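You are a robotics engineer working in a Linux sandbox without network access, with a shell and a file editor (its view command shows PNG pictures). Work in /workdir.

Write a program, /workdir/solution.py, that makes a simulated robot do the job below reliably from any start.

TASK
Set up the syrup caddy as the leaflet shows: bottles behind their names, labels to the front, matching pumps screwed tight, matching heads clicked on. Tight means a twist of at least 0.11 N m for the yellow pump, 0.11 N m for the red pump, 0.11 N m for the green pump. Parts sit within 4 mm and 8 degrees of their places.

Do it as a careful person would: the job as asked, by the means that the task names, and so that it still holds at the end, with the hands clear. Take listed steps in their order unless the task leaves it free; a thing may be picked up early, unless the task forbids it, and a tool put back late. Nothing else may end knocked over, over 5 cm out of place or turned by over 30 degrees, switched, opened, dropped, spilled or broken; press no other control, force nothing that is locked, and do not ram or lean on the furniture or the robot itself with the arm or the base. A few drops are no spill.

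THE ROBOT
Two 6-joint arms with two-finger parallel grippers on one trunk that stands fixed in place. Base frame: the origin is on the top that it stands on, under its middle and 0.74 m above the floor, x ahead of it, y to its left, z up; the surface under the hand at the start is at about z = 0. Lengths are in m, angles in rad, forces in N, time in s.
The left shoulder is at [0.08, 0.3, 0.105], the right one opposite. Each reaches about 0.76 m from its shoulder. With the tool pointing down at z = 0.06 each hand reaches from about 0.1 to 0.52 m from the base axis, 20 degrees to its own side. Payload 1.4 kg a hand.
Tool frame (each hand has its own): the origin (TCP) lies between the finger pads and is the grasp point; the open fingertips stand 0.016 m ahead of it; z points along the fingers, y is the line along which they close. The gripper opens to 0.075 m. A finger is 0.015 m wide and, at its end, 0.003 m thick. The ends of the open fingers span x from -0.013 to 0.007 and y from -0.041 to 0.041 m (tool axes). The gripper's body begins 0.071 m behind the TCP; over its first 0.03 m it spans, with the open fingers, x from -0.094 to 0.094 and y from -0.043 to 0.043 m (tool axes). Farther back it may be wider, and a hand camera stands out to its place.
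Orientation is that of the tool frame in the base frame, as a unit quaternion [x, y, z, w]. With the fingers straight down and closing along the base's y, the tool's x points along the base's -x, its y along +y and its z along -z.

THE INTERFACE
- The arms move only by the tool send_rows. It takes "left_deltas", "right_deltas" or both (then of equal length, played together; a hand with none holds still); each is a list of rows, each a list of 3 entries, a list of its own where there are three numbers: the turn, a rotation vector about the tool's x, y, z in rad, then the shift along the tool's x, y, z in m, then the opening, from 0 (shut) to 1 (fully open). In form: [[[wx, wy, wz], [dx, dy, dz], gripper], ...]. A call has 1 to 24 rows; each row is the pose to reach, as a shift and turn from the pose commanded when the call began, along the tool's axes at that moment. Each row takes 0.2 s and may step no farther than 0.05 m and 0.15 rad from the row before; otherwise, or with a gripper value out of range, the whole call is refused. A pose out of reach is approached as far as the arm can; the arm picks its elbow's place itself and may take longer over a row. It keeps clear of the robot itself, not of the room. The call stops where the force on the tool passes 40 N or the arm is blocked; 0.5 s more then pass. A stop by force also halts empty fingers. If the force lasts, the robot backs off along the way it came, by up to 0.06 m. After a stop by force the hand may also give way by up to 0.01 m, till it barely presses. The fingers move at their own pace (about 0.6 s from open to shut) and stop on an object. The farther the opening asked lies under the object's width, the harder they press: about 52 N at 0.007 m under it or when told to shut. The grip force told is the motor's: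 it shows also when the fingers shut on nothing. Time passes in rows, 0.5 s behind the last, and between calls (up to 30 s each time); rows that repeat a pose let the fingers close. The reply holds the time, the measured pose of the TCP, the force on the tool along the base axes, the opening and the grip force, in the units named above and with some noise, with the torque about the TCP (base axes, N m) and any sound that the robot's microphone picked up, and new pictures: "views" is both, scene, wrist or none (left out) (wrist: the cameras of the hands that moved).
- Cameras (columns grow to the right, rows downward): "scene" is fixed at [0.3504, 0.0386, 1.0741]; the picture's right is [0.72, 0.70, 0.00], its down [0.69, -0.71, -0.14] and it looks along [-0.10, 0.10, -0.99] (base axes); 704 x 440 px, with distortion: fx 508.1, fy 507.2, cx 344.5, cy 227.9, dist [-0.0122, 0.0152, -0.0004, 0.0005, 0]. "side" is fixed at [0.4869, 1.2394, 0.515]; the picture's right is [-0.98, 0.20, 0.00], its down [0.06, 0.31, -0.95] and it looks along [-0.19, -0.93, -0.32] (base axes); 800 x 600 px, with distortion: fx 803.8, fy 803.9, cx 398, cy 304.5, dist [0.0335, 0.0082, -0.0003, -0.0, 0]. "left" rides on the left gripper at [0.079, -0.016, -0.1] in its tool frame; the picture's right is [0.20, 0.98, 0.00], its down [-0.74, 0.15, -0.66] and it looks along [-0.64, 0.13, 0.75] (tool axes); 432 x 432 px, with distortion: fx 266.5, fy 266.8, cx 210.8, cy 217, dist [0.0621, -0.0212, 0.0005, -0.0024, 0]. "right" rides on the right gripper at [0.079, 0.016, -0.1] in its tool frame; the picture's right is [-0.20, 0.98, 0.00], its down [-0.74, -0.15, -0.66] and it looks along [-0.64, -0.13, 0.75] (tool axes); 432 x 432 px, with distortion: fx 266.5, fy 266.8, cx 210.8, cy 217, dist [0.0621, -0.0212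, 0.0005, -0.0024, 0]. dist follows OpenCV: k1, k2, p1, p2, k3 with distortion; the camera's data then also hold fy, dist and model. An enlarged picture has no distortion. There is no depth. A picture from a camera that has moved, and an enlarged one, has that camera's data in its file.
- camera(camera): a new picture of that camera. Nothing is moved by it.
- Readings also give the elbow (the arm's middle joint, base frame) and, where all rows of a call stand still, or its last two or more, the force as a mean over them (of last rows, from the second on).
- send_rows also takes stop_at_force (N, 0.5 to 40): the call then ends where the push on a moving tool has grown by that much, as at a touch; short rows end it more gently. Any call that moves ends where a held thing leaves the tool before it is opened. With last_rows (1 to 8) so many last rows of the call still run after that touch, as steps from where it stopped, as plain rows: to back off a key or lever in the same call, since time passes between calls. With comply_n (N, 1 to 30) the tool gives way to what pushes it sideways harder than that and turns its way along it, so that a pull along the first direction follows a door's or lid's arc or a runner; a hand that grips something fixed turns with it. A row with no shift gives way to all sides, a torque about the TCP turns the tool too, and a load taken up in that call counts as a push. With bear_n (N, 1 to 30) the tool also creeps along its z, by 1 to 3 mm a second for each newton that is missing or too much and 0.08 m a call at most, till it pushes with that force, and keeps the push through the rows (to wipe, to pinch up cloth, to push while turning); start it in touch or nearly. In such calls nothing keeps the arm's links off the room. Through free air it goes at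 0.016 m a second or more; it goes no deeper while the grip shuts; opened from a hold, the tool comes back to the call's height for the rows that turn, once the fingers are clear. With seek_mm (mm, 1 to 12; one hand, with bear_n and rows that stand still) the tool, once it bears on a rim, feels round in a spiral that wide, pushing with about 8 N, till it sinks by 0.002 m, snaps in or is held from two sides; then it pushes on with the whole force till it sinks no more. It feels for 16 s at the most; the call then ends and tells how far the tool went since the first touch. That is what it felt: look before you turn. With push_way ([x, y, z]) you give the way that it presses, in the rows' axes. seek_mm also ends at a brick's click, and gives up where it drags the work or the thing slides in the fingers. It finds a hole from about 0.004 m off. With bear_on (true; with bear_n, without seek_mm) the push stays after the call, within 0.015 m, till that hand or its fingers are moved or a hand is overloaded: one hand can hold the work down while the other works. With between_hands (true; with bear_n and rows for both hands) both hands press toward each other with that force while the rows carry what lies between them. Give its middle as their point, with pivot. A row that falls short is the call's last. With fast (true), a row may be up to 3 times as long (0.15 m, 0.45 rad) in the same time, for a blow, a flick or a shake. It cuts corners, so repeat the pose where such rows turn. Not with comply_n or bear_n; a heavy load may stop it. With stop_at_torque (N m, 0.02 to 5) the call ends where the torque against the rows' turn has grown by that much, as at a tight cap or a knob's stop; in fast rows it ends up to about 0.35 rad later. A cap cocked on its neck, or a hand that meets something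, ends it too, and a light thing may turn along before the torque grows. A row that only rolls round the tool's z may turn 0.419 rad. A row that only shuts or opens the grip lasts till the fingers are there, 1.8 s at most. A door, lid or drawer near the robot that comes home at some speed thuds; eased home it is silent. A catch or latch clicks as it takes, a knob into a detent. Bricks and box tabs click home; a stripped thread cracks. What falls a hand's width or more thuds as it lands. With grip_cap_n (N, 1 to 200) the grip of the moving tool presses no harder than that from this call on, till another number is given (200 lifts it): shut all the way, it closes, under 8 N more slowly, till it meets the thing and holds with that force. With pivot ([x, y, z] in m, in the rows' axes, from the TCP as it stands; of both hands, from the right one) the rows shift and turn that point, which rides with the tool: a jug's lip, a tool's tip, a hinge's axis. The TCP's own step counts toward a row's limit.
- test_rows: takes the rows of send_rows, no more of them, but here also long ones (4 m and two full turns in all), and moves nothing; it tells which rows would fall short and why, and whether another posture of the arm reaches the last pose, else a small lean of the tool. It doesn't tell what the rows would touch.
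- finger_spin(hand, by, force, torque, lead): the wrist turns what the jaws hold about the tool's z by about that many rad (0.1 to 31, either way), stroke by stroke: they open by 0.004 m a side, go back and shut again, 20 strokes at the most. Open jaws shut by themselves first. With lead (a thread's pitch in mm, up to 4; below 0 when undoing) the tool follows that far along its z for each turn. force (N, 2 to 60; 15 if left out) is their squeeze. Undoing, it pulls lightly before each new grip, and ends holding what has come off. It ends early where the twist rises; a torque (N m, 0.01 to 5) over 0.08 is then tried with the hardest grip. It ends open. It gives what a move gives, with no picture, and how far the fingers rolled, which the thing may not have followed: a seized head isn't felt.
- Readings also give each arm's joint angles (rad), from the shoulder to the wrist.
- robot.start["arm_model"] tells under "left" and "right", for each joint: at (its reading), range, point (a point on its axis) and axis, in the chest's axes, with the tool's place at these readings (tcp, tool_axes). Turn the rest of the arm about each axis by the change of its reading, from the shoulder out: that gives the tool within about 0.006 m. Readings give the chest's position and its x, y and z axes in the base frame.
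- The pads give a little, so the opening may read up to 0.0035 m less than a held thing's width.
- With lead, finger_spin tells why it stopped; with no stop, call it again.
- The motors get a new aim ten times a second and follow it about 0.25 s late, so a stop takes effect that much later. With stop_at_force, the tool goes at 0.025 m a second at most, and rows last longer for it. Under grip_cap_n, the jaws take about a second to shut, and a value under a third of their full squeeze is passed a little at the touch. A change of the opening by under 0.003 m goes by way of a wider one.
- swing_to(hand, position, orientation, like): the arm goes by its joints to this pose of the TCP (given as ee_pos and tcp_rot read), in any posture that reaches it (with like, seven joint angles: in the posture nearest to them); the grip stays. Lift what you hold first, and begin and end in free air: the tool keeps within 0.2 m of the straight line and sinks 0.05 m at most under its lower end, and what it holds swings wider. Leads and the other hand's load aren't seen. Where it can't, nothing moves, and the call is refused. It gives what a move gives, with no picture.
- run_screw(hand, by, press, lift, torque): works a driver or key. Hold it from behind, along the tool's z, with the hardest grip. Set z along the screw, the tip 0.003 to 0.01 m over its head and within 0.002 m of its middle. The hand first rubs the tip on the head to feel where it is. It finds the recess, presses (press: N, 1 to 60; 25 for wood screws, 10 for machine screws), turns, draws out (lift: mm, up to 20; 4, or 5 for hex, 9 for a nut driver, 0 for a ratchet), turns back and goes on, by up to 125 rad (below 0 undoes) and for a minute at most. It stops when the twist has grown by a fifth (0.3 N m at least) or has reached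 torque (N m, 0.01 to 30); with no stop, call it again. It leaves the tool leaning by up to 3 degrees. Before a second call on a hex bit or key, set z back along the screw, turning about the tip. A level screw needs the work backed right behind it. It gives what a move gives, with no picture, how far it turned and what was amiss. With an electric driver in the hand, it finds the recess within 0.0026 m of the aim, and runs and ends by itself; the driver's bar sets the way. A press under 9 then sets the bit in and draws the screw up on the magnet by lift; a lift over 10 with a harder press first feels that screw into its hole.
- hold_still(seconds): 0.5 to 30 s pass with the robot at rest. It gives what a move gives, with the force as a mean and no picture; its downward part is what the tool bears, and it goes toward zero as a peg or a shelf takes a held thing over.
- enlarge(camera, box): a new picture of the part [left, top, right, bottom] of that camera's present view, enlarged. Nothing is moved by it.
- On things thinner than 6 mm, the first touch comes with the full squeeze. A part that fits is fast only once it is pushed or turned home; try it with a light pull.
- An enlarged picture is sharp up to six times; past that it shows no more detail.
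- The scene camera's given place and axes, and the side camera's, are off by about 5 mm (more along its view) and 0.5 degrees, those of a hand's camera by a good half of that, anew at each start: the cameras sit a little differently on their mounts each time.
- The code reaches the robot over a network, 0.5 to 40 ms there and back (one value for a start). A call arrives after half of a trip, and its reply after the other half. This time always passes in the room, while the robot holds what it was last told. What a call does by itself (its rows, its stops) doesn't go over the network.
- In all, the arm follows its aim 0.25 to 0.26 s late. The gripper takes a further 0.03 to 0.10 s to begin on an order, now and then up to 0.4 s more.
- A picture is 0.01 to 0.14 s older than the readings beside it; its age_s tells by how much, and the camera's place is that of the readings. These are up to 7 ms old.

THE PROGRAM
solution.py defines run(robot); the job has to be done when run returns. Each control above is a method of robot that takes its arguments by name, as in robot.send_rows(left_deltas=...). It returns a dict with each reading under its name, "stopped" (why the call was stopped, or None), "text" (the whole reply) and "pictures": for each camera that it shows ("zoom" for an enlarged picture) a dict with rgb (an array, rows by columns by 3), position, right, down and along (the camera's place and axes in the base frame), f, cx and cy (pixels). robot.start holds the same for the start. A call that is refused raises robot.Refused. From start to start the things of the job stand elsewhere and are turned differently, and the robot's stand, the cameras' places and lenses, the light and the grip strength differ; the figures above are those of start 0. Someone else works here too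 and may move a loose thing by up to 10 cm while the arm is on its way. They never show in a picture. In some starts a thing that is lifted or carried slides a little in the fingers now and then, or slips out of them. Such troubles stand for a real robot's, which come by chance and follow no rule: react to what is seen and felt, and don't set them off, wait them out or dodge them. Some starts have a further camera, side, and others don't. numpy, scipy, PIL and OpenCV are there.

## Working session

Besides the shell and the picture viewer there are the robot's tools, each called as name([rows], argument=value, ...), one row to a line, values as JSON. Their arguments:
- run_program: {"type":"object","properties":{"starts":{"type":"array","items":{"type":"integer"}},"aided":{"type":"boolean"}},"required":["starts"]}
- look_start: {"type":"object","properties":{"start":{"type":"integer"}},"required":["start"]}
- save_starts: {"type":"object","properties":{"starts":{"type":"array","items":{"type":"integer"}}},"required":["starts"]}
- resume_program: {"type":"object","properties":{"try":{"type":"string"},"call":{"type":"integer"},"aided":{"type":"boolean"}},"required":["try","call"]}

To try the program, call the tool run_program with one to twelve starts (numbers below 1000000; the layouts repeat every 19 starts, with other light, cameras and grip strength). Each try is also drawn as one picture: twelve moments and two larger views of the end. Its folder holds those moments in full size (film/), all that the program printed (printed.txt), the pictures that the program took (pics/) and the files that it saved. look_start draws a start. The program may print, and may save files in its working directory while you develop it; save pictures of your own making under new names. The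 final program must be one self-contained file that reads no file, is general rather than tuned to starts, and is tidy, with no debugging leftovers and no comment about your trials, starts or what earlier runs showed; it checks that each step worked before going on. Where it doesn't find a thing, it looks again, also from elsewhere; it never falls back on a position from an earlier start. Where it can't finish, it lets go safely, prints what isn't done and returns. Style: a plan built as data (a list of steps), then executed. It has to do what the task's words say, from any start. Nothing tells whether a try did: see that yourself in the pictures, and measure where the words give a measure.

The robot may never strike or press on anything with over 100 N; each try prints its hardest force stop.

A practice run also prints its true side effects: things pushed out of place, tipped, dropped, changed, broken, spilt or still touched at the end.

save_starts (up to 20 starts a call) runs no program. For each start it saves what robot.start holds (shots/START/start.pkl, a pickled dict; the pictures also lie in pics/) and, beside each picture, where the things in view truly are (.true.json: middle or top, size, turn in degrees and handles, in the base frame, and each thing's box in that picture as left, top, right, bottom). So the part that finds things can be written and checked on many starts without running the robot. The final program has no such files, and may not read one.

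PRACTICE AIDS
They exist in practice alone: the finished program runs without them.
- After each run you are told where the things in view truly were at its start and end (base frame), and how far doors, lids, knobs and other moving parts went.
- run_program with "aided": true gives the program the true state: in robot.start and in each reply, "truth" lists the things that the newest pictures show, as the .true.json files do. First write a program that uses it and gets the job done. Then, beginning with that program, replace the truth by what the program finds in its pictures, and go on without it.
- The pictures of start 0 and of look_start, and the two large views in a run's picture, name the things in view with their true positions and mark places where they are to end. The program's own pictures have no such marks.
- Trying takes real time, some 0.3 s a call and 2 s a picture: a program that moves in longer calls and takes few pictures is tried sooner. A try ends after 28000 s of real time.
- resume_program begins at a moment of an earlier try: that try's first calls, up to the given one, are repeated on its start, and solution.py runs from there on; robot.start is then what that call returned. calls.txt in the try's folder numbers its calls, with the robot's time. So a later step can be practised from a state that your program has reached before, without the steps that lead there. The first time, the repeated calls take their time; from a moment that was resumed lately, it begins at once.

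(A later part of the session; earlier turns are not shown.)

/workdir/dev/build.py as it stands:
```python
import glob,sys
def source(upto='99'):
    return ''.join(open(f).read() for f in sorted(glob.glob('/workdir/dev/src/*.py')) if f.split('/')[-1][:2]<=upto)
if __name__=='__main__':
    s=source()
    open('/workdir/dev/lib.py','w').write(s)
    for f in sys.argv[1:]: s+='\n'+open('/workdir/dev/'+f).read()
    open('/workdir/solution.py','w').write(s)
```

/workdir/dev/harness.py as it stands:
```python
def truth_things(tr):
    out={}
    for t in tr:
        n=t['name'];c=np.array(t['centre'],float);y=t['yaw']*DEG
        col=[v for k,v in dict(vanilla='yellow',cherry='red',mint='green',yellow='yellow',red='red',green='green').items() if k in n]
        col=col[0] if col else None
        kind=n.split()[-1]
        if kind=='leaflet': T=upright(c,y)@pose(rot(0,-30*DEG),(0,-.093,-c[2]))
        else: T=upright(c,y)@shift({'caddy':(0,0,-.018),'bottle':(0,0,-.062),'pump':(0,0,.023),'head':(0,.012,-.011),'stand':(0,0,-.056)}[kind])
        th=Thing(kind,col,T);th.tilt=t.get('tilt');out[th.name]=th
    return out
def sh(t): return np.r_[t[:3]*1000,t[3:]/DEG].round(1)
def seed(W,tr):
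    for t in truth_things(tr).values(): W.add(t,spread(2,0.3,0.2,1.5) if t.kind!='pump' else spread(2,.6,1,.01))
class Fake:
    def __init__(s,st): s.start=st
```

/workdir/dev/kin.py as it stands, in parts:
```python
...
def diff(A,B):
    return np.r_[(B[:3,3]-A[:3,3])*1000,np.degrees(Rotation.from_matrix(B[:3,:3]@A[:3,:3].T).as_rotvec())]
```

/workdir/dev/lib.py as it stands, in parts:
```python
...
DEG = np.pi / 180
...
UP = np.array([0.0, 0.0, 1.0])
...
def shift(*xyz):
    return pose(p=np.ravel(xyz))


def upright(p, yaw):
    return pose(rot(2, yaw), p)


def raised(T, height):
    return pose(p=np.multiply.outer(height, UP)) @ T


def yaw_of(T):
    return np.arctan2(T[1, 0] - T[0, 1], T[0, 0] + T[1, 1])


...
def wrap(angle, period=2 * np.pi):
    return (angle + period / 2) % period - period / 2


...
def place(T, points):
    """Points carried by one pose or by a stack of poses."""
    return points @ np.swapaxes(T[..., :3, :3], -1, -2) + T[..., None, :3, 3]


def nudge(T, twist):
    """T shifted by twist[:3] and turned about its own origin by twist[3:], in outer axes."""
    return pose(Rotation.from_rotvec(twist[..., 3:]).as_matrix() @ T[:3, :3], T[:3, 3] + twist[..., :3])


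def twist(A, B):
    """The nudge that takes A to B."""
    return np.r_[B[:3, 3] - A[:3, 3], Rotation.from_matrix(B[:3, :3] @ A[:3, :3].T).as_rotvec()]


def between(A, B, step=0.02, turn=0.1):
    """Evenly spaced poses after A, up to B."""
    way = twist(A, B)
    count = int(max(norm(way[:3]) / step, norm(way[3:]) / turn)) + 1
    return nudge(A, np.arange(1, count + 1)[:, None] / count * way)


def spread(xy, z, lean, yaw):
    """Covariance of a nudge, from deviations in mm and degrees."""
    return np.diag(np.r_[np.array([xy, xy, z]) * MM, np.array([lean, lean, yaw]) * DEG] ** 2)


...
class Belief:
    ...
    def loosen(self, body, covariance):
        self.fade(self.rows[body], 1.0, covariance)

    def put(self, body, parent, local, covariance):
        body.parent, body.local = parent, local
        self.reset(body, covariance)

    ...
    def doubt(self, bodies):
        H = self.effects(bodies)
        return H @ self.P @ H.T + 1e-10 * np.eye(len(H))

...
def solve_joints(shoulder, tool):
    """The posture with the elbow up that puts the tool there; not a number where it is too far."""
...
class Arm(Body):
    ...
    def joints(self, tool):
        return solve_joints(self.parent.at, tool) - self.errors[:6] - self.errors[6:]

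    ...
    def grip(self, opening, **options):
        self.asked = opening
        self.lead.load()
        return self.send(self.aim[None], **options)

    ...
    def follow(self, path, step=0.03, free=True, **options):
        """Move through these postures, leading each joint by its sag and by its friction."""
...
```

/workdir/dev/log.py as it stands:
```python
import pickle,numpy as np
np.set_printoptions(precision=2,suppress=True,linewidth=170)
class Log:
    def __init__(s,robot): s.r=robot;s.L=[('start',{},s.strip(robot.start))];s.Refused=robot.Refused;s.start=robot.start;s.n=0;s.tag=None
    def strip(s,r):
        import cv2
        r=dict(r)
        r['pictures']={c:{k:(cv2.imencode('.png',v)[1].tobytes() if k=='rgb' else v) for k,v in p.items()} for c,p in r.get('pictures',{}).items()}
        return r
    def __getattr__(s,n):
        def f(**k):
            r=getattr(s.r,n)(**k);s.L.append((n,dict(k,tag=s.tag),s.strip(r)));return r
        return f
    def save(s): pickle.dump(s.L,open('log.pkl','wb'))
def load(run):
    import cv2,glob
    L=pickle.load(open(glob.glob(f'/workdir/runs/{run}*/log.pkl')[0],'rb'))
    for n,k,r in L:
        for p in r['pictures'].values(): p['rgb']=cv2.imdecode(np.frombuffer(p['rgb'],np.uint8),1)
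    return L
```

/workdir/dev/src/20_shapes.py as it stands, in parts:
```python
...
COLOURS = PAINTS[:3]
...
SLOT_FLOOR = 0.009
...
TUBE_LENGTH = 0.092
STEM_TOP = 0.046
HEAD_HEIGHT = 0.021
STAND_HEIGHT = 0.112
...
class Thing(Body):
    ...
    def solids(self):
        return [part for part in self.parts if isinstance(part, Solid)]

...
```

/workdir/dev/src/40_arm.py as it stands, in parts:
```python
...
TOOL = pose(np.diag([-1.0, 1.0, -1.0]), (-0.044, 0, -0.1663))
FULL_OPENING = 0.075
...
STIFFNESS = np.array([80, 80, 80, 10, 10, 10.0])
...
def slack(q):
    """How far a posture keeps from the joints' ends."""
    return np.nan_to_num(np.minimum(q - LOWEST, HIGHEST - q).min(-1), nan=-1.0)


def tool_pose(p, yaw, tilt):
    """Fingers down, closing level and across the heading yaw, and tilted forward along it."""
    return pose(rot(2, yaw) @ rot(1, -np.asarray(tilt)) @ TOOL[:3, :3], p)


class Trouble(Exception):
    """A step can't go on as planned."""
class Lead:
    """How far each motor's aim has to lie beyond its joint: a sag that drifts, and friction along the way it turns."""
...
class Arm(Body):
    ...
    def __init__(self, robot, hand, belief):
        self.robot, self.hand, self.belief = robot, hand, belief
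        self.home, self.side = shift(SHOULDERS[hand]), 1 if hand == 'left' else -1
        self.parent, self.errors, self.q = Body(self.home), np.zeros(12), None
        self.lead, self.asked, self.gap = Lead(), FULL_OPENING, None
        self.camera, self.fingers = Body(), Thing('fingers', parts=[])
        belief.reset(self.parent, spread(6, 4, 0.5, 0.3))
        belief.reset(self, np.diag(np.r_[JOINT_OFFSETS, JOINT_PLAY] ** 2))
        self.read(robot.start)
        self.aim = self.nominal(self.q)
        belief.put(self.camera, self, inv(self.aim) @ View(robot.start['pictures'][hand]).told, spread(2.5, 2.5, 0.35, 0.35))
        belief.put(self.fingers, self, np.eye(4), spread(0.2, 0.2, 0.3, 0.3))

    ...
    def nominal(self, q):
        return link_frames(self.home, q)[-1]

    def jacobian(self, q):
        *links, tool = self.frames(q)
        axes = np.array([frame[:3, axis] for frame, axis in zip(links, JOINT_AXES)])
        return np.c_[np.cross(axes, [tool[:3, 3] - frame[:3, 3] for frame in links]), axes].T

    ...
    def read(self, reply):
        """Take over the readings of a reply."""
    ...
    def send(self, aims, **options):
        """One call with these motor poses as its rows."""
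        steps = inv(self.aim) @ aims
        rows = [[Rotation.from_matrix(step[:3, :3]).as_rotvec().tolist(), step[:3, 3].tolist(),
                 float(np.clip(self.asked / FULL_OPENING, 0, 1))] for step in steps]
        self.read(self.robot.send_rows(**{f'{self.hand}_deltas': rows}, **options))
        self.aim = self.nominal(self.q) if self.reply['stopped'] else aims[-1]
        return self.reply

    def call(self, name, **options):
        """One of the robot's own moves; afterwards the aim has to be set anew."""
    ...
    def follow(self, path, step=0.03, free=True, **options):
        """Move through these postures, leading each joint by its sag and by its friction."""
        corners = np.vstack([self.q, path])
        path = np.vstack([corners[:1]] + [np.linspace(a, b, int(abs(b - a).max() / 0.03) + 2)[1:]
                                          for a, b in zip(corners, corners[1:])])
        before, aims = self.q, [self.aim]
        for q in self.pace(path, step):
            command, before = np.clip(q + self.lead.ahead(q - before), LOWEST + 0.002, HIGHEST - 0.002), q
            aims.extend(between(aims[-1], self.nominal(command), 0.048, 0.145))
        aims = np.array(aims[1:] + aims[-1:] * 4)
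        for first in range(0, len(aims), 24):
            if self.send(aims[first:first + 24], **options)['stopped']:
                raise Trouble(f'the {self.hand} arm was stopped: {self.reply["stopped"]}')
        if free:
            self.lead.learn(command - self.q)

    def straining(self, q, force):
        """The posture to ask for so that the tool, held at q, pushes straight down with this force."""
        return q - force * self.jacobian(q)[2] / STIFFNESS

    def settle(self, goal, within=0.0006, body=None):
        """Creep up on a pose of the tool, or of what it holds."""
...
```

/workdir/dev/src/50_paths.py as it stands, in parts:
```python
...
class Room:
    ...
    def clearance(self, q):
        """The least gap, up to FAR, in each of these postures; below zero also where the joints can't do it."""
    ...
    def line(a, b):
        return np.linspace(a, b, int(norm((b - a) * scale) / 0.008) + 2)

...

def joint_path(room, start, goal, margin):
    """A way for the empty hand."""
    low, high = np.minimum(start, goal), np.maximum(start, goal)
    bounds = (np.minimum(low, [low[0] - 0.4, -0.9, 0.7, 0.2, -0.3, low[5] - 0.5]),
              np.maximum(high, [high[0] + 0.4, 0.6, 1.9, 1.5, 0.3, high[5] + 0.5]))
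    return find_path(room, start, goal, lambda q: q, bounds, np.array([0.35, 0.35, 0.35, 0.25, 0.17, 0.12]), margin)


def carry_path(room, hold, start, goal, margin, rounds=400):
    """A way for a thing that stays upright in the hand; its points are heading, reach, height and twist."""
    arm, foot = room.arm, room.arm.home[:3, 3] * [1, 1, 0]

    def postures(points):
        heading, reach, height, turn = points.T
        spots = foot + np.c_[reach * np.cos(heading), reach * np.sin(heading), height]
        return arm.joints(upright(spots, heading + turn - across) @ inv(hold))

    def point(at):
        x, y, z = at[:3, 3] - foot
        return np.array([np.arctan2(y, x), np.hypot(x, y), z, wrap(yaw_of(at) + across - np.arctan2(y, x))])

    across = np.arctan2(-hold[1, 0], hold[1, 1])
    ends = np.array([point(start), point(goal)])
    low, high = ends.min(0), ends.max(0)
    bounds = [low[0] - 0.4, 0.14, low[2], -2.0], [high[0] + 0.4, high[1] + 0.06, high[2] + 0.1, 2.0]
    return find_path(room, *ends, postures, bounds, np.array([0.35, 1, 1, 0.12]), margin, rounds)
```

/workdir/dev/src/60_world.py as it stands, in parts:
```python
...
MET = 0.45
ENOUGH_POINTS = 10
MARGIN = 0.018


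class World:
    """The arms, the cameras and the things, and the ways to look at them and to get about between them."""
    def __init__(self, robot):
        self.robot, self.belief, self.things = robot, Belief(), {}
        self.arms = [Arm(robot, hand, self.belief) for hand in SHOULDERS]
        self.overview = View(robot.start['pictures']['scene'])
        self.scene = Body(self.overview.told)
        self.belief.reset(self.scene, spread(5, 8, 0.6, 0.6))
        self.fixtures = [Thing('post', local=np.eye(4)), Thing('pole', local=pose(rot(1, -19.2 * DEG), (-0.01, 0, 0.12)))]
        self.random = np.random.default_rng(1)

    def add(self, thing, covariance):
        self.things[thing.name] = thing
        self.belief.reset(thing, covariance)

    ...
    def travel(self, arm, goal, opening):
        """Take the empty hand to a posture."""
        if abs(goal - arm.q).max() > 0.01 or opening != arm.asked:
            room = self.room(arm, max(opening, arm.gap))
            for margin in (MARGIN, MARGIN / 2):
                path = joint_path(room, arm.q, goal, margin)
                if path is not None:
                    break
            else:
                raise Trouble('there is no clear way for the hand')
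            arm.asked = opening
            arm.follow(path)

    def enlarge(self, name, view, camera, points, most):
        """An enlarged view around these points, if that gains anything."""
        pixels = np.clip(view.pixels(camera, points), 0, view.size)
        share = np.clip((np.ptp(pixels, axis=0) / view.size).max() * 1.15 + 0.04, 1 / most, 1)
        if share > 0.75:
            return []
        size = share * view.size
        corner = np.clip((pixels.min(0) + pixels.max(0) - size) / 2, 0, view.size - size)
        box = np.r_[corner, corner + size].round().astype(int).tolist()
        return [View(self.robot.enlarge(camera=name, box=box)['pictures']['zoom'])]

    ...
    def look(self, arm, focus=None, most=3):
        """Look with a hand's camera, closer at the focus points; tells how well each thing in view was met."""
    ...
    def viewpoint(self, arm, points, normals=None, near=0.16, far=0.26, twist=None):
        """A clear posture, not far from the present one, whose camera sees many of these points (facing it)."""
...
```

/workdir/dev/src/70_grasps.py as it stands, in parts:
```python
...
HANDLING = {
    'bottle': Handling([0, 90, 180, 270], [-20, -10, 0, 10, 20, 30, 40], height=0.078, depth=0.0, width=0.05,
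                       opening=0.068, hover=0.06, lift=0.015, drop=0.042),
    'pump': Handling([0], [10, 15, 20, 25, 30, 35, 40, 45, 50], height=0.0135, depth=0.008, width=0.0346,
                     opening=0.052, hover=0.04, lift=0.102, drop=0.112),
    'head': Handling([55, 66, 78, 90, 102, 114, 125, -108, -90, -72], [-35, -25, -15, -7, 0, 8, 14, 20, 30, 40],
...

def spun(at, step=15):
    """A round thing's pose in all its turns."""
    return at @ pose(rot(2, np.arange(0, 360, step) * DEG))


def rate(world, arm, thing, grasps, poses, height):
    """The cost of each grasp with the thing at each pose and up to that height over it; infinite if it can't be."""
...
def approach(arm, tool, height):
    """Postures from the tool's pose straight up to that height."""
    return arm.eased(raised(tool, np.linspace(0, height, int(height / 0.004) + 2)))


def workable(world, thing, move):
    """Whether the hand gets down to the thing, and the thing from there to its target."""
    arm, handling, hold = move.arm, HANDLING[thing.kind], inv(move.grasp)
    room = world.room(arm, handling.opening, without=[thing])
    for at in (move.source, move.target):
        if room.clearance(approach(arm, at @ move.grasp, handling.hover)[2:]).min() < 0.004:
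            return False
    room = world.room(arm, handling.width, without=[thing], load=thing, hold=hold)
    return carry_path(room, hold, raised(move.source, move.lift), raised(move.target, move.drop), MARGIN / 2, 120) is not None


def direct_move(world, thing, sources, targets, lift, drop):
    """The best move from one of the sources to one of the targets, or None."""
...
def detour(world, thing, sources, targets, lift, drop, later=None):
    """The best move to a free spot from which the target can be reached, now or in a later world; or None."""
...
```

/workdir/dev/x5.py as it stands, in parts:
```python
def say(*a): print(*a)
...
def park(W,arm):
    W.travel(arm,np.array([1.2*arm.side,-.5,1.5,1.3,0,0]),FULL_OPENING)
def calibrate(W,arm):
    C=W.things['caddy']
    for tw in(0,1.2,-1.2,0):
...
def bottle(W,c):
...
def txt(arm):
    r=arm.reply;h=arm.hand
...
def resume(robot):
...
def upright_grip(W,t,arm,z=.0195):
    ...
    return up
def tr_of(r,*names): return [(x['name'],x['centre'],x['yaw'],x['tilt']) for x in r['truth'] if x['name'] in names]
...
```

```bash
cd /workdir; cat > dev/r1.py <<'E'
def run(robot):
    R,W,arm=resume(robot)
    try:
        calibrate(W,arm)
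        t=W.things['red pump'];up=upright_grip(W,t,arm);say('====')
        def rep(tag):
            r=W.robot.camera(camera='left');say(tag,'roll %.1f'%(twist(up(),arm.at)[5]/DEG),'lag %.2f'%((solve_joints(arm.home,arm.aim)-arm.q)[5]*10),txt(arm)[:200],[x[2] for x in tr_of(r,'red pump','small cherry bottle')])
        arm.grip(0);rep('grip')
        for a in(-4,-8,-12,-16,-22,-30,-40,-55):
            arm.follow(arm.joints(between(arm.at,nudge(up(),np.r_[0,0,0,0,0,a*DEG]))),.008,free=False);rep(a)
    finally: R.save()
E
python3 dev/build.py log.py harness.py x5.py r1.py
```

```text
(no output)
```

resume_program(try="011_start8", call=180, aided=true)

```text
start 8: the program ran to its end; ended at 395 s after 51 calls; force stops 0; side effects: pump cherry is still touched; picture: runs/015_start8/film.png
truly, at the start (base frame, m): small vanilla bottle middle [0.392, 0.26, 0.062], turned -153.0 degrees; small cherry bottle middle [0.353, 0.099, 0.062], turned -7.0 degrees; small mint bottle middle [0.503, 0.131, 0.062], turned -98.0 degrees; yellow pump middle [0.218, -0.133, 0.089], turned -120.0 degrees; yellow pump head middle [0.108, 0.026, 0.011], turned -150.0 degrees; red pump middle [0.279, -0.026, 0.089], turned -120.0 degrees; red pump head middle [0.087, -0.052, 0.011], turned -123.0 degrees; green pump middle [0.249, -0.08, 0.089], turned -120.0 degrees; green pump head middle [0.049, 0.103, 0.011], turned -144.0 degrees; syrup caddy middle [0.244, 0.145, 0.018], turned -135.0 degrees; pump stand middle [0.249, -0.08, 0.056], turned -120.0 degrees; syrup leaflet middle [0.572, -0.053, 0.133], turned -131.0 degrees
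truly, at the end (base frame, m): small vanilla bottle middle [0.307, 0.208, 0.071], turned -135.0 degrees; small cherry bottle middle [0.244, 0.145, 0.071], turned -138.0 degrees; small mint bottle middle [0.18, 0.082, 0.071], turned -134.0 degrees; yellow pump middle [0.218, -0.133, 0.089], turned -120.0 degrees; yellow pump head middle [0.108, 0.026, 0.011], turned -150.0 degrees; red pump middle [0.244, 0.145, 0.096], turned -105.0 degrees; red pump head middle [0.087, -0.052, 0.011], turned -123.0 degrees; green pump middle [0.249, -0.08, 0.089], turned -120.0 degrees; green pump head middle [0.049, 0.103, 0.011], turned -144.0 degrees; syrup caddy middle [0.244, 0.145, 0.018], turned -135.0 degrees; pump stand middle [0.249, -0.08, 0.056], turned -120.0 degrees; syrup leaflet middle [0.572, -0.053, 0.133], turned -131.0 degrees
cal tool [-0.7  2.9  1.1  0.7 -0.9  0. ] yb 0.78/47 rb 0.39/34 rp 0.97/70 gp 1.00/6 c 0.96/88 s 0.54/13 f 0.98/142
cal tool [ 0.2  0.8  0.4  0.4 -0.1  0.1] yb 0.77/45 rb 0.71/25 rp 0.99/68 c 0.70/115 f 0.94/140
cal tool [ 1.1  0.4  0.1  0.3 -0.2 -0.2] yb 0.81/84 rb 0.68/24 gb 0.67/27 yh 0.77/13 rp 0.97/32 rh 1.00/17 gp 0.95/10 c 0.74/153 s 0.46/74 f 0.76/140
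cal tool [-0.4 -1.1 -0.2 -0.1  0.1 -0.3] yb 0.75/90 rb 0.54/32 yp 0.74/42 rp 0.98/80 gp 0.85/26 c 0.98/94 s 0.66/50 f 0.94/142
spin costs {34.0: 0.3, 47.0: 0.3, 61.0: 0.4, 75.0: 0.4, 90.0: 0.4, 105.0: 0.5, 121.0: inf, 138.0: inf, 156.0: inf, 174.0: inf, -168.0: inf, -150.0: inf, -133.0: inf, -116.0: 0.9, -100.0: 0.5, -85.0: 0.4, -70.0: 0.4, -56.0: 0.3, -43.0: 0.3, -30.0: 0.3, -17.0: 0.3, -4.0: 0.3, 8.0: 0.3, 21.0: 0.3}
hover tool [ 0.9 -1.2  0.6  0.1 -0.3 -0. ] yb 0.77/119 rb 0.64/52 gb 0.73/124 yp 0.33/21 yh 0.86/21 rp 0.94/154 gp 0.79/66 c 1.00/96 s 0.85/222 f 0.99/148
      red pump [ 0.  -0.1  0.1  0.1  0.3 -0.2]
at tool [-0.3 -0.4 -0.4  0.2  0.1 -0.2] yb 0.79/108 rb 0.58/39 gb 0.67/85 rp 0.95/153 gp 0.74/43 c 0.85/100 s 0.87/97 f 0.97/148
      red pump [-0.1  0.1  0.1  0.1  0.1 -0.1]
  miss [ 0.9 -0.7  0.2 -0.2 -0.1  0.1] nominal-true [-1.3  1.9 -0.9 -0.2  1.3  0.6]
====
grip roll -0.1 lag 0.07 F [0.5, -0.3, 1.9] T [0.0, -0.01, -0.01] g 0.0338 54.7  [-135.0, -103.0]
-4 roll -3.0 lag -0.12 F [1.4, -1.5, -0.1] T [-0.01, -0.08, 0.11] g 0.0338 55.2  [-138.0, -105.0]
-8 roll -3.4 lag -0.67 F [2.5, 0.1, 2.3] T [-0.03, 0.08, 0.65] g 0.0338 54.9  [-138.0, -105.0]
-12 roll -6.0 lag -0.88 F [0.3, 2.0, 0.6] T [-0.06, 0.07, 0.84] g 0.0338 55.0  [-138.0, -105.0]
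-16 roll -10.1 lag -0.87 F [2.3, 0.7, 0.9] T [-0.03, 0.08, 0.84] g 0.0338 55.3  [-138.0, -105.0]
-22 roll -17.0 lag -0.72 F [2.5, -0.1, 0.9] T [-0.04, 0.0, 0.64] g 0.0335 54.4  [-138.0, -105.0]
-30 roll -25.6 lag -0.65 F [1.6, -0.3, 1.1] T [-0.09, 0.06, 0.59] g 0.0333 52.3  [-138.0, -105.0]
-40 roll -32.4 lag -1.17 F [2.4, -0.4, 0.9] T [-0.03, 0.08, 1.12] g 0.0335 53.8  [-138.0, -105.0]
-55 roll -50.5 lag -0.70 F [1.7, -0.7, 2.8] T [-0.1, 0.22, 0.65] g 0.0335 54.0  [-138.0, -105.0]
```

```bash
cd /workdir; cat > dev/src/80_job.py <<'E'


# ---------------------------------------------------------------- the steps of the job

SEATS = {'bottle': spread(1.5, 0.5, 0.4, 2), 'pump': spread(0.6, 1.5, 1.5, 0.01), 'head': spread(0.6, 1.5, 2, 3)}
ON_TABLE = spread(2.5, 0.2, 0.2, 3)
THREAD_PITCH = 0.003
TWIST = 0.3
LEAST_TWIST = 0.2


def corners(thing):
    return place(thing.at, np.vstack([solid.points for solid in thing.solids()]))


def level(at):
    return upright(at[:3, 3], yaw_of(at))


def seat(world, thing):
    """What the thing belongs on, and its pose there."""
    caddy = world.things['caddy']
    if thing.kind == 'bottle':
        return caddy, shift(world.slots[thing.colour], 0, SLOT_FLOOR)
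    if thing.kind == 'pump':
        return world.things[f'{thing.colour} bottle'], shift(0, 0, PUMP_LOOSE)
    pump = world.things[f'{thing.colour} pump']
    return pump, upright(HEAD_SEAT * UP, yaw_of(caddy.at) - yaw_of(pump.at))


def seat_pose(world, thing):
    base, local = seat(world, thing)
    return level(base.at @ local)


def see(world, arm, things, focus=None):
    """Look at these things with the hand's camera; they have to be near where they were thought to be."""
    focus = np.vstack([corners(thing) for thing in things]) if focus is None else focus
    for wider in (1, 3):
        for thing in things:
            if thing.parent is arm:
                world.belief.loosen(thing, spread(2.5 * wider, 2.5 * wider, 3 * wider, 3 * wider))
            elif thing.parent is None:
                world.belief.loosen(thing, spread(1.5 * wider, 0, 0, 1.5 * wider))
            elif wider > 1:
                world.belief.loosen(world.things['caddy'], spread(4, 0, 0, 2))
        support = world.look(arm, focus)
        missed = [thing.name for thing in things if support.get(thing.name, (0, 0))[0] < MET]
        if not missed:
            return
    raise Trouble(f'the {" and the ".join(missed)} could not be seen in place')


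def take(world, thing, move):
    """Grasp the thing and lift it clear of what it stood on."""
    arm, handling = move.arm, HANDLING[thing.kind]
    world.make_ready(arm)
    grasp = inv(thing.at) @ move.source @ move.grasp
    world.travel(arm, approach(arm, thing.at @ grasp, handling.hover)[-1], handling.opening)
    see(world, arm, [thing])
    way_down = approach(arm, thing.at @ grasp, handling.hover)[::-1]
    if world.room(arm, handling.opening, without=[thing]).clearance(way_down[:-2]).min() < 0.002:
        raise Trouble(f'the hand does not get down to the {thing.name}')
    arm.follow(way_down[:-2], 0.02)
    see(world, arm, [thing])
    arm.settle(thing.at @ grasp, 0.0012)
    arm.grip(0.0, grip_cap_n=200)
    if not handling.width - 0.0045 < arm.gap < handling.width + 0.002:
        raise Trouble(f'the fingers missed the {thing.name}')
    world.belief.put(thing, arm, inv(grasp), spread(1, 1, 1, 1))
    arm.follow(arm.joints(raised(arm.at, np.linspace(0, move.lift, 12))), 0.015)
    see(world, arm, [thing])


def carry(world, arm, thing, goal):
    """Take the held thing to a pose in free air."""
    room = world.room(arm, arm.gap, load=thing, hold=thing.local)
    for margin in (MARGIN, MARGIN / 2, MARGIN / 4):
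        path = load_path(room, thing, thing.local, thing.at, goal, margin)
        if path is not None:
            return arm.follow(path, 0.025)
    raise Trouble(f'there is no clear way for the {thing.name}')


def lower(arm, thing, goal, force=0.0):
    """Move the held thing straight to a pose; tells how far it stayed above it."""
    path = arm.joints(between(thing.at, goal, 0.004) @ inv(thing.local))
    if slack(path).min() < 0:
        raise Trouble(f'the arm does not reach with the {thing.name}')
    arm.follow(np.vstack([path, arm.straining(path[-1], force)]), 0.008, free=False)
    return thing.at[2, 3] - goal[2, 3]


def let_go(world, arm, thing, base, local, covariance):
    handling = HANDLING[thing.kind]
    arm.grip(handling.opening)
    world.belief.put(thing, base, local, covariance)
    world.belief.loosen(world.things['caddy'], spread(0.7, 0, 0, 0.3))
    arm.follow(approach(arm, arm.at, handling.hover), 0.02)


def set_down(world, arm, thing, spot, drop):
    """Leave the held thing on a free place."""
    carry(world, arm, thing, raised(spot, drop))
    see(world, arm, [thing])
    lower(arm, thing, raised(spot, -0.0015))
    let_go(world, arm, thing, None, spot, ON_TABLE)
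    see(world, arm, [thing])


def bring(world, thing):
    """Get the thing into a hand and over its seat, setting it down on the way if the grasp has to change."""
    handling = HANDLING[thing.kind]
    for _ in range(3):
        poses = [spun(at) if thing.kind == 'pump' else at[None] for at in (level(thing.at), seat_pose(world, thing))]
        move = direct_move(world, thing, *poses, handling.lift, handling.drop)
        if move:
            take(world, thing, move)
            carry(world, move.arm, thing, raised(move.target, move.drop))
            return move.arm
        move = detour(world, thing, *poses, handling.lift, handling.drop)
        if not move:
            break
        take(world, thing, move)
        set_down(world, move.arm, thing, move.target, move.drop)
    raise Trouble(f'no hand can take the {thing.name} to its place')


def line_up(world, arm, thing, height, within, focus=None):
    """Bring the held thing exactly over its seat, watching both; gives a function for the poses over that seat."""
    def over(gap):
        at = raised(seat_pose(world, thing), gap)
        return upright(at[:3, 3], yaw_of(thing.at)) if thing.kind == 'pump' else at

    for _ in range(4):
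        see(world, arm, [thing, seat(world, thing)[0]], focus)
        miss = twist(thing.at, over(height))
        if slack(arm.joints(over(height) @ inv(thing.local))) < 0:
            raise Trouble(f'the arm does not reach with the {thing.name}')
        arm.settle(over(height), within, thing)
        if norm(miss[:3]) < 0.0025 and norm(miss[3:]) < 1.5 * DEG:
            break
    return over


def stand_bottle(world, bottle):
    arm = bring(world, bottle)
    for _ in range(3):
        over = line_up(world, arm, bottle, 0.034, 0.0006, corners(bottle))
        if lower(arm, bottle, over(0.014)) < 0.005 and lower(arm, bottle, over(-0.002)) < 0.007:
            let_go(world, arm, bottle, *seat(world, bottle), SEATS['bottle'])
            return see(world, arm, [bottle])
        lower(arm, bottle, over(0.038))
    raise Trouble(f'the {bottle.name} does not go into its pocket')


def insert_pump(world, pump):
    arm = bring(world, pump)
    over = line_up(world, arm, pump, 0.106, 0.0012)
    if lower(arm, pump, over(0.04)) > 0.006:
        raise Trouble(f'the {pump.name} does not go into the neck')
    see(world, arm, [pump])
    arm.settle(over(0.036), 0.0008, pump)
    if lower(arm, pump, over(-0.002)) > 0.006:
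        raise Trouble(f'the {pump.name} does not come down on the neck')
    let_go(world, arm, pump, *seat(world, pump), SEATS['pump'])
    see(world, arm, [pump])


def stroke_for(world, pump):
    """The arm that can turn the upright collar farthest, and the headings of its tool from first to last."""
    best = None, []
    for arm in world.arms:
        x, y, _ = pump.at[:3, 3] - arm.home[:3, 3]
        headings = np.arctan2(y, x) + np.arange(105, -106, -7.5) * DEG
        able = np.isfinite(rate(world, arm, pump, COLLAR_GRASP[None], upright(pump.at[:3, 3] - 0.004 * UP, headings), 0.008)[0])
        for run in np.split(np.arange(len(able)), np.flatnonzero(np.diff(able)) + 1):
            if able[run[0]] and len(run) > len(best[1]):
                best = arm, headings[run]
    if len(best[1]) < 5:
        raise Trouble(f'no hand can turn the {pump.name}')
    return best


def screw_pump(world, pump):
    arm, headings = stroke_for(world, pump)
    handling = HANDLING['pump']
    world.make_ready(arm)

    def tools(headings, sunk=0.0):
        return raised(upright(pump.at[:3, 3], headings) @ COLLAR_GRASP, -np.asarray(sunk))

    world.travel(arm, approach(arm, tools(headings[0]), handling.hover)[-1], handling.opening)
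    see(world, arm, [pump])
    arm.follow(approach(arm, tools(headings[0]), handling.hover)[::-1], 0.02)
    twisted = 0.0
    for _ in range(int(8 * np.pi / np.ptp(headings)) + 3):
        world.belief.loosen(pump, spread(0.3, 1.5, 0.7, 0))
        see(world, arm, [pump])
        arm.settle(tools(headings[0]), 0.0008)
        if pump.local[2, 3] < PUMP_TIGHT + 0.0012:
            twisted = tighten(arm)
            if twisted >= LEAST_TWIST:
                break
        start = yaw_of(arm.at @ TOOL)
        turns = start + wrap(headings[0] - start) + np.linspace(0, 1, 30) * (headings[-1] - headings[0])
        turns = np.linspace(headings[0] + wrap(start - headings[0]), headings[-1], 30)
        arm.grip(0.0, grip_cap_n=20)
        path = arm.joints(tools(turns, (turns[0] - turns) * THREAD_PITCH / (2 * np.pi)))
        try:
            arm.follow(np.array([arm.straining(q, 2.0) for q in path]), 0.02, free=False, stop_at_torque=0.15)
        except Trouble:
            pass
        say('   stroke', ((yaw_of(arm.at @ TOOL) - start) / DEG).round(), (pump.local[2, 3] * 1000).round(1), arm.reply['stopped'], sh(twist(tools(0.), arm.at))[:3])
        end = headings[-1] + (yaw_of(arm.at @ TOOL) - headings[-1] + 0.3) % (2 * np.pi) - 0.3
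        pump.local[2, 3] = max(pump.local[2, 3] - (turns[0] - end) * THREAD_PITCH / (2 * np.pi), PUMP_TIGHT)
        arm.grip(handling.opening)
        arm.follow(arm.joints(tools(np.linspace(end, headings[0], 30))), 0.02)
    arm.grip(handling.opening, grip_cap_n=200)
    arm.follow(approach(arm, arm.at, handling.hover), 0.02)
    if twisted < LEAST_TWIST:
        raise Trouble(f'the {pump.name} does not get tight')


def tighten(arm):
    """Twist the collar with the full grip until it no longer gives; tells the twist that it then bears."""
    arm.grip(0.0, grip_cap_n=200)
    for _ in range(4):
        q = arm.q
        arm.follow((q + arm.jacobian(q)[5] * -TWIST / STIFFNESS)[None], 0.004, free=False)
        twisted = arm.reply[f'{arm.hand}_wrist_torque'][2]
        say('   tighten', ((arm.q - q) / DEG).round(1), twisted)
        if twisted >= LEAST_TWIST:
            break
    return twisted


def click_head(world, head):
    arm = bring(world, head)
    pump = seat(world, head)[0]
    for force in (14, 18, 22):
        over = line_up(world, arm, head, 0.014, 0.0004, np.vstack([corners(head), corners(pump)[corners(pump)[:, 2] > pump.at[2, 3] - 0.001]]))
        lower(arm, head, over(0.007))
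        gap = lower(arm, head, over(0.0), force)
        say('   press', gap, arm.heard)
        snapped = 'snap' in arm.heard
        lower(arm, head, over(0.0))
        if snapped:
            let_go(world, arm, head, *seat(world, head), SEATS['head'])
            return see(world, arm, [head])
        lower(arm, head, over(0.016))
    raise Trouble(f'the {head.name} does not click on')
E
python3 - <<'E'
p='/workdir/dev/src/20_shapes.py';s=open(p).read()
s=s.replace("STEM_TOP = 0.046\n","PUMP_LOOSE = 0.116\nPUMP_TIGHT = 0.110\nHEAD_SEAT = 0.0355\n")
open(p,'w').write(s)
p='/workdir/dev/src/40_arm.py';s=open(p).read()
s=s.replace("        self.aim = self.nominal(self.q) if self.reply['stopped'] else aims[-1]\n","        self.aim = self.nominal(self.q) if self.reply['stopped'] else aims[-1]\n        self.heard += ' '.join(line for line in self.reply['text'].split('\\n') if line.startswith('heard'))\n")
s=s.replace("self.lead, self.asked, self.gap = Lead(), FULL_OPENING, None","self.lead, self.asked, self.gap, self.heard = Lead(), FULL_OPENING, None, ''")
s=s.replace("        before, aims = self.q, [self.aim]\n","        before, aims, self.heard = self.q, [self.aim], ''\n")
s=s.replace('''        corners = np.vstack([self.q, path])
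''','''        corners = np.vstack([self.q, path])
        if not np.isfinite(corners).all():
            raise Trouble(f'the {self.hand} arm does not reach that far')
''')
open(p,'w').write(s)
p='/workdir/dev/src/50_paths.py';s=open(p).read()
s=s.replace("def joint_path(room, start, goal, margin):\n    \"\"\"A way for the empty hand.\"\"\"","def joint_path(room, start, goal, margin, rounds=400):\n    \"\"\"A way from one posture to another.\"\"\"")
s=s.replace("0.17, 0.12]), margin)","0.17, 0.12]), margin, rounds)")
s=s.replace('''def carry_path(room, hold, start, goal, margin, rounds=400):
    """A way for a thing that stays upright in the hand; its points are heading, reach, height and twist."""
    arm, foot = room.arm, room.arm.home[:3, 3] * [1, 1, 0]
''','''def load_path(room, thing, hold, start, goal, margin, rounds=400):
    """A way for a held thing. A bottle stays upright; its points are heading, reach, height and twist."""
    arm, foot = room.arm, room.arm.home[:3, 3] * [1, 1, 0]
    ends = arm.joints(np.array([start, goal]) @ inv(hold))
    if slack(ends[1]) < 0 or np.isnan(ends).any():
        return None
    if thing.kind != 'bottle':
        return joint_path(room, *ends, margin, rounds)
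''')
open(p,'w').write(s)
p='/workdir/dev/src/70_grasps.py';s=open(p).read()
s=s.replace("return carry_path(room, hold, raised(move.source, move.lift), raised(move.target, move.drop), MARGIN / 2, 120) is not None","""ends = raised(move.source, move.lift), raised(move.target, move.drop)
    return load_path(room, thing, hold, *ends, MARGIN / 2, 120) is not None""")
s=s.replace("\n\ndef spun(","COLLAR_GRASP = tool_pose(0.0195 * UP, 0.0, 0.0)\n\n\ndef spun(").replace("}\nCOLLAR","}\nCOLLAR").replace("drop=0.042","drop=0.04")
open(p,'w').write(s)
p='/workdir/dev/src/60_world.py';s=open(p).read()
s=s.replace("        self.random = np.random.default_rng(1)\n","        self.random, self.slots, self.trained = np.random.default_rng(1), {}, set()\n")
s=s.replace('''            for margin in (MARGIN, MARGIN / 2):
''','''            unsure = np.sqrt(np.linalg.eigvalsh(self.belief.doubt([arm])[:3, :3]).max())
            for margin in (min(MARGIN + unsure, 0.04), MARGIN, MARGIN / 3):
''')
s=s.replace('''    def enlarge(''','''    def park(self, arm):
        self.travel(arm, PARKED * [arm.side, 1, 1, 1, 1, 1], FULL_OPENING)

    def make_ready(self, arm):
        """Park the other arm and, the first time, learn this arm's errors from a few looks in different postures."""
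        for other in self.arms:
            if other is not arm:
                self.park(other)
        if arm not in self.trained:
            mark = min((self.things['caddy'], self.things['stand']), key=lambda t: norm(t.at[:2, 3] - arm.home[:2, 3]))
            top = mark.solids()[0]
            points = place(mark.at, top.centre + top.half * [[-0.8, 0, 1.1], [0, 0, 1.1], [0.8, 0, 1.1]])
            for twist in (0.0, 1.2, -1.2):
                posture, _ = self.viewpoint(arm, points, near=0.22, far=0.3, twist=twist)
                if posture is not None:
                    self.travel(arm, posture, FULL_OPENING)
                    self.look(arm, place(arm.at, np.array([[0, -0.045, 0.02], [0, 0.045, -0.02]])))
            self.trained.add(arm)

    def enlarge(''')
s=s.replace("MARGIN = 0.018\n","MARGIN = 0.018\nPARKED = np.array([1.2, -0.5, 1.5, 1.3, 0, 0])\n")
open(p,'w').write(s)
E
cat > dev/r2.py <<'E'
import traceback
LINES=[]
def say(*a): LINES.append(' '.join(str(x) for x in a))
_look=World.look
def look_(W,arm,focus=None,most=3):
    c=arm.at;s=_look(W,arm,focus,most)
    say('     look#%d'%(len(W.robot.L)-1),sh(twist(c,arm.at))[:3],' '.join('%s %.2f/%d'%(''.join(w[0] for w in n.split()),*v) for n,v in s.items()));return s
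World.look=look_
def refind(W):
    r=W.robot.camera(camera='scene');tr=truth_things(r['truth'])
    for n,t in tr.items():
        if n not in W.things: W.add(t,spread(2,0.3,0.2,1.5) if t.kind!='pump' else spread(2,.6,1,.01));continue
        o=W.things[n];d=norm((o.at-t.at)[:3,3])
        if d>.006 or t.tilt>8:
            print('  FOUND',n,(t.at[:3,3]*1000).round(),'tilt',t.tilt,'moved %.0f'%(d*1000),'call',len(W.robot.L));W.belief.put(o,None,t.at,ON_TABLE)
            if t.tilt>8 and t.kind!='caddy': o.bad=True
def run(robot):
    R=Log(robot);W=World(R);seed(W,robot.start['truth']);W.slots=dict(zip(COLOURS,(-.09,0,.09)));done=set()
    try:
        for arm in W.arms:
            up=approach(arm,arm.at,.07)
            if W.room(arm,.075).clearance(up).min()>-.005: arm.follow(up)
            W.park(arm)
        refind(W)
        for stage in([(stand_bottle,c+' bottle') for c in COLOURS],[(f,c+' pump') for c in COLOURS for f in(insert_pump,screw_pump)],[(click_head,c+' head') for c in COLOURS]):
            for rnd in range(3):
                for f,n in stage:
                    t=W.things[n];need={insert_pump:stand_bottle,screw_pump:insert_pump,click_head:screw_pump}.get(f)
                    if (f,t.colour) in done or getattr(t,'bad',0) or need and (need,t.colour) not in done: continue
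                    say(f.__name__,n,'call',len(R.L))
                    try: f(W,t);done.add((f,t.colour))
                    except Trouble as e:
                        print('TROUBLE',f.__name__,n,str(e)[:110],'call',len(R.L));say('TROUBLE',e)
                        for arm in W.arms:
                            if t.parent is arm:
                                print('   held at',(t.at[:3,3]*1000).round(),'gap',arm.gap)
                                if arm.gap>.01: raise
                                W.belief.put(t,None,shift(1,1,0),ON_TABLE)
                            elif arm.at[2,3]<.17: arm.grip(max(arm.gap,HANDLING[t.kind].opening));arm.follow(approach(arm,arm.at,.04))
                            W.park(arm)
                        refind(W)
        for arm in W.arms: W.park(arm)
    except Exception: print(traceback.format_exc()[-500:])
    finally:
        print('done',len(done));R.save();open('say.txt','w').write('\n'.join(LINES))
E
python3 dev/build.py log.py harness.py r2.py
```

```text
(no output)
```

run_program(starts=[2,4], aided=true)

```text
start 2: the program ran to its end; ended at 155 s after 116 calls; force stops 0; side effects: bar cherry is still touched; picture: runs/016_start2/film.png
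truly, at the start (base frame, m): small vanilla bottle middle [0.379, 0.367, 0.062], turned -47.0 degrees; small cherry bottle middle [0.438, 0.103, 0.062], turned 100.0 degrees; small mint bottle middle [0.541, 0.237, 0.062], turned 51.0 degrees; yellow pump middle [0.294, -0.071, 0.089], turned -164.0 degrees; yellow pump head middle [0.121, 0.098, 0.011], turned -131.0 degrees; red pump middle [0.413, -0.036, 0.089], turned -164.0 degrees; red pump head middle [0.158, 0.008, 0.011], turned 80.0 degrees; green pump middle [0.354, -0.054, 0.089], turned -164.0 degrees; green pump head middle [0.108, -0.056, 0.011], turned -107.0 degrees; syrup caddy middle [0.315, 0.145, 0.018], turned -135.0 degrees; pump stand middle [0.354, -0.054, 0.056], turned -164.0 degrees; syrup leaflet middle [0.566, -0.127, 0.133], turned -136.0 degrees
truly, at the end (base frame, m): small vanilla bottle middle [0.379, 0.209, 0.071], turned -135.0 degrees; small cherry bottle middle [0.313, 0.145, 0.108], turned -128.0 degrees; small mint bottle middle [0.541, 0.237, 0.062], turned 51.0 degrees; yellow pump middle [0.294, -0.071, 0.089], turned -164.0 degrees; yellow pump head middle [0.121, 0.098, 0.011], turned -131.0 degrees; red pump middle [0.413, -0.036, 0.089], turned -164.0 degrees; red pump head middle [0.158, 0.008, 0.011], turned 80.0 degrees; green pump middle [0.354, -0.054, 0.089], turned -164.0 degrees; green pump head middle [0.108, -0.056, 0.011], turned -107.0 degrees; syrup caddy middle [0.315, 0.145, 0.018], turned -135.0 degrees; pump stand middle [0.354, -0.054, 0.056], turned -164.0 degrees; syrup leaflet middle [0.566, -0.127, 0.133], turned -136.0 degrees
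TROUBLE stand_bottle red bottle the red bottle does not go into its pocket call 117
   held at [312. 144.  47.] gap 0.0498
Traceback (most recent call last):
  File "solution.py", line 1511, in run
    try: f(W,t);done.add((f,t.colour))
         ~^^^^^
  File "solution.py", line 1343, in stand_bottle
    raise Trouble(f'the {bottle.name} does not go into its pocket')
<run_path>.Trouble: the red bottle does not go into its pocket

done 1

start 4: the program ran to its end; ended at 96 s after 65 calls; force stops 0; side effects: none; picture: runs/016_start4/film.png
truly, at the start (base frame, m): small vanilla bottle middle [0.4, 0.428, 0.062], turned -152.0 degrees; small cherry bottle middle [0.438, 0.173, 0.062], turned 5.0 degrees; small mint bottle middle [0.506, 0.288, 0.062], turned -85.0 degrees; yellow pump middle [0.263, -0.029, 0.089], turned -157.0 degrees; yellow pump head middle [0.105, 0.152, 0.011], turned -131.0 degrees; red pump middle [0.377, 0.018, 0.089], turned -157.0 degrees; red pump head middle [0.07, 0.105, 0.011], turned -86.0 degrees; green pump middle [0.32, -0.006, 0.089], turned -157.0 degrees; green pump head middle [0.099, -0.052, 0.011], turned -101.0 degrees; syrup caddy middle [0.315, 0.216, 0.018], turned -135.0 degrees; pump stand middle [0.32, -0.006, 0.056], turned -157.0 degrees; syrup leaflet middle [0.616, -0.031, 0.133], turned -138.0 degrees
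truly, at the end (base frame, m): small vanilla bottle middle [0.4, 0.428, 0.062], turned -152.0 degrees; small cherry bottle middle [0.438, 0.173, 0.062], turned 5.0 degrees; small mint bottle middle [0.506, 0.288, 0.062], turned -85.0 degrees; yellow pump middle [0.263, -0.029, 0.089], turned -157.0 degrees; yellow pump head middle [0.105, 0.152, 0.011], turned -131.0 degrees; red pump middle [0.377, 0.018, 0.089], turned -157.0 degrees; red pump head middle [0.07, 0.105, 0.011], turned -86.0 degrees; green pump middle [0.32, -0.006, 0.089], turned -157.0 degrees; green pump head middle [0.099, -0.052, 0.011], turned -101.0 degrees; syrup caddy middle [0.315, 0.216, 0.018], turned -135.0 degrees
TROUBLE stand_bottle yellow bottle the yellow bottle could not be seen in place call 25
TROUBLE stand_bottle red bottle the red bottle could not be seen in place call 35
TROUBLE stand_bottle green bottle the green bottle could not be seen in place call 47
TROUBLE stand_bottle yellow bottle the yellow bottle could not be seen in place call 56
TROUBLE stand_bottle red bottle there is no clear way for the hand call 60
TROUBLE stand_bottle green bottle there is no clear way for the hand call 64
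ling of the above exception, another exception occurred:

Traceback (most recent call last):
  File "solution.py", line 1520, in run
    W.park(arm)
    ~~~~~~^^^^^
  File "solution.py", line 981, in park
    self.travel(arm, PARKED * [arm.side, 1, 1, 1, 1, 1], FULL_OPENING)
    ~~~~~~~~~~~^^^^^^^^^^^^^^^^^^^^^^^^^^^^^^^^^^^^^^^^^^^^^^^^^^^^^^^
  File "solution.py", line 976, in travel
    raise Trouble('there is no clear way for the hand')
<run_path>.Trouble: there is no clear way for the hand

done 0
```

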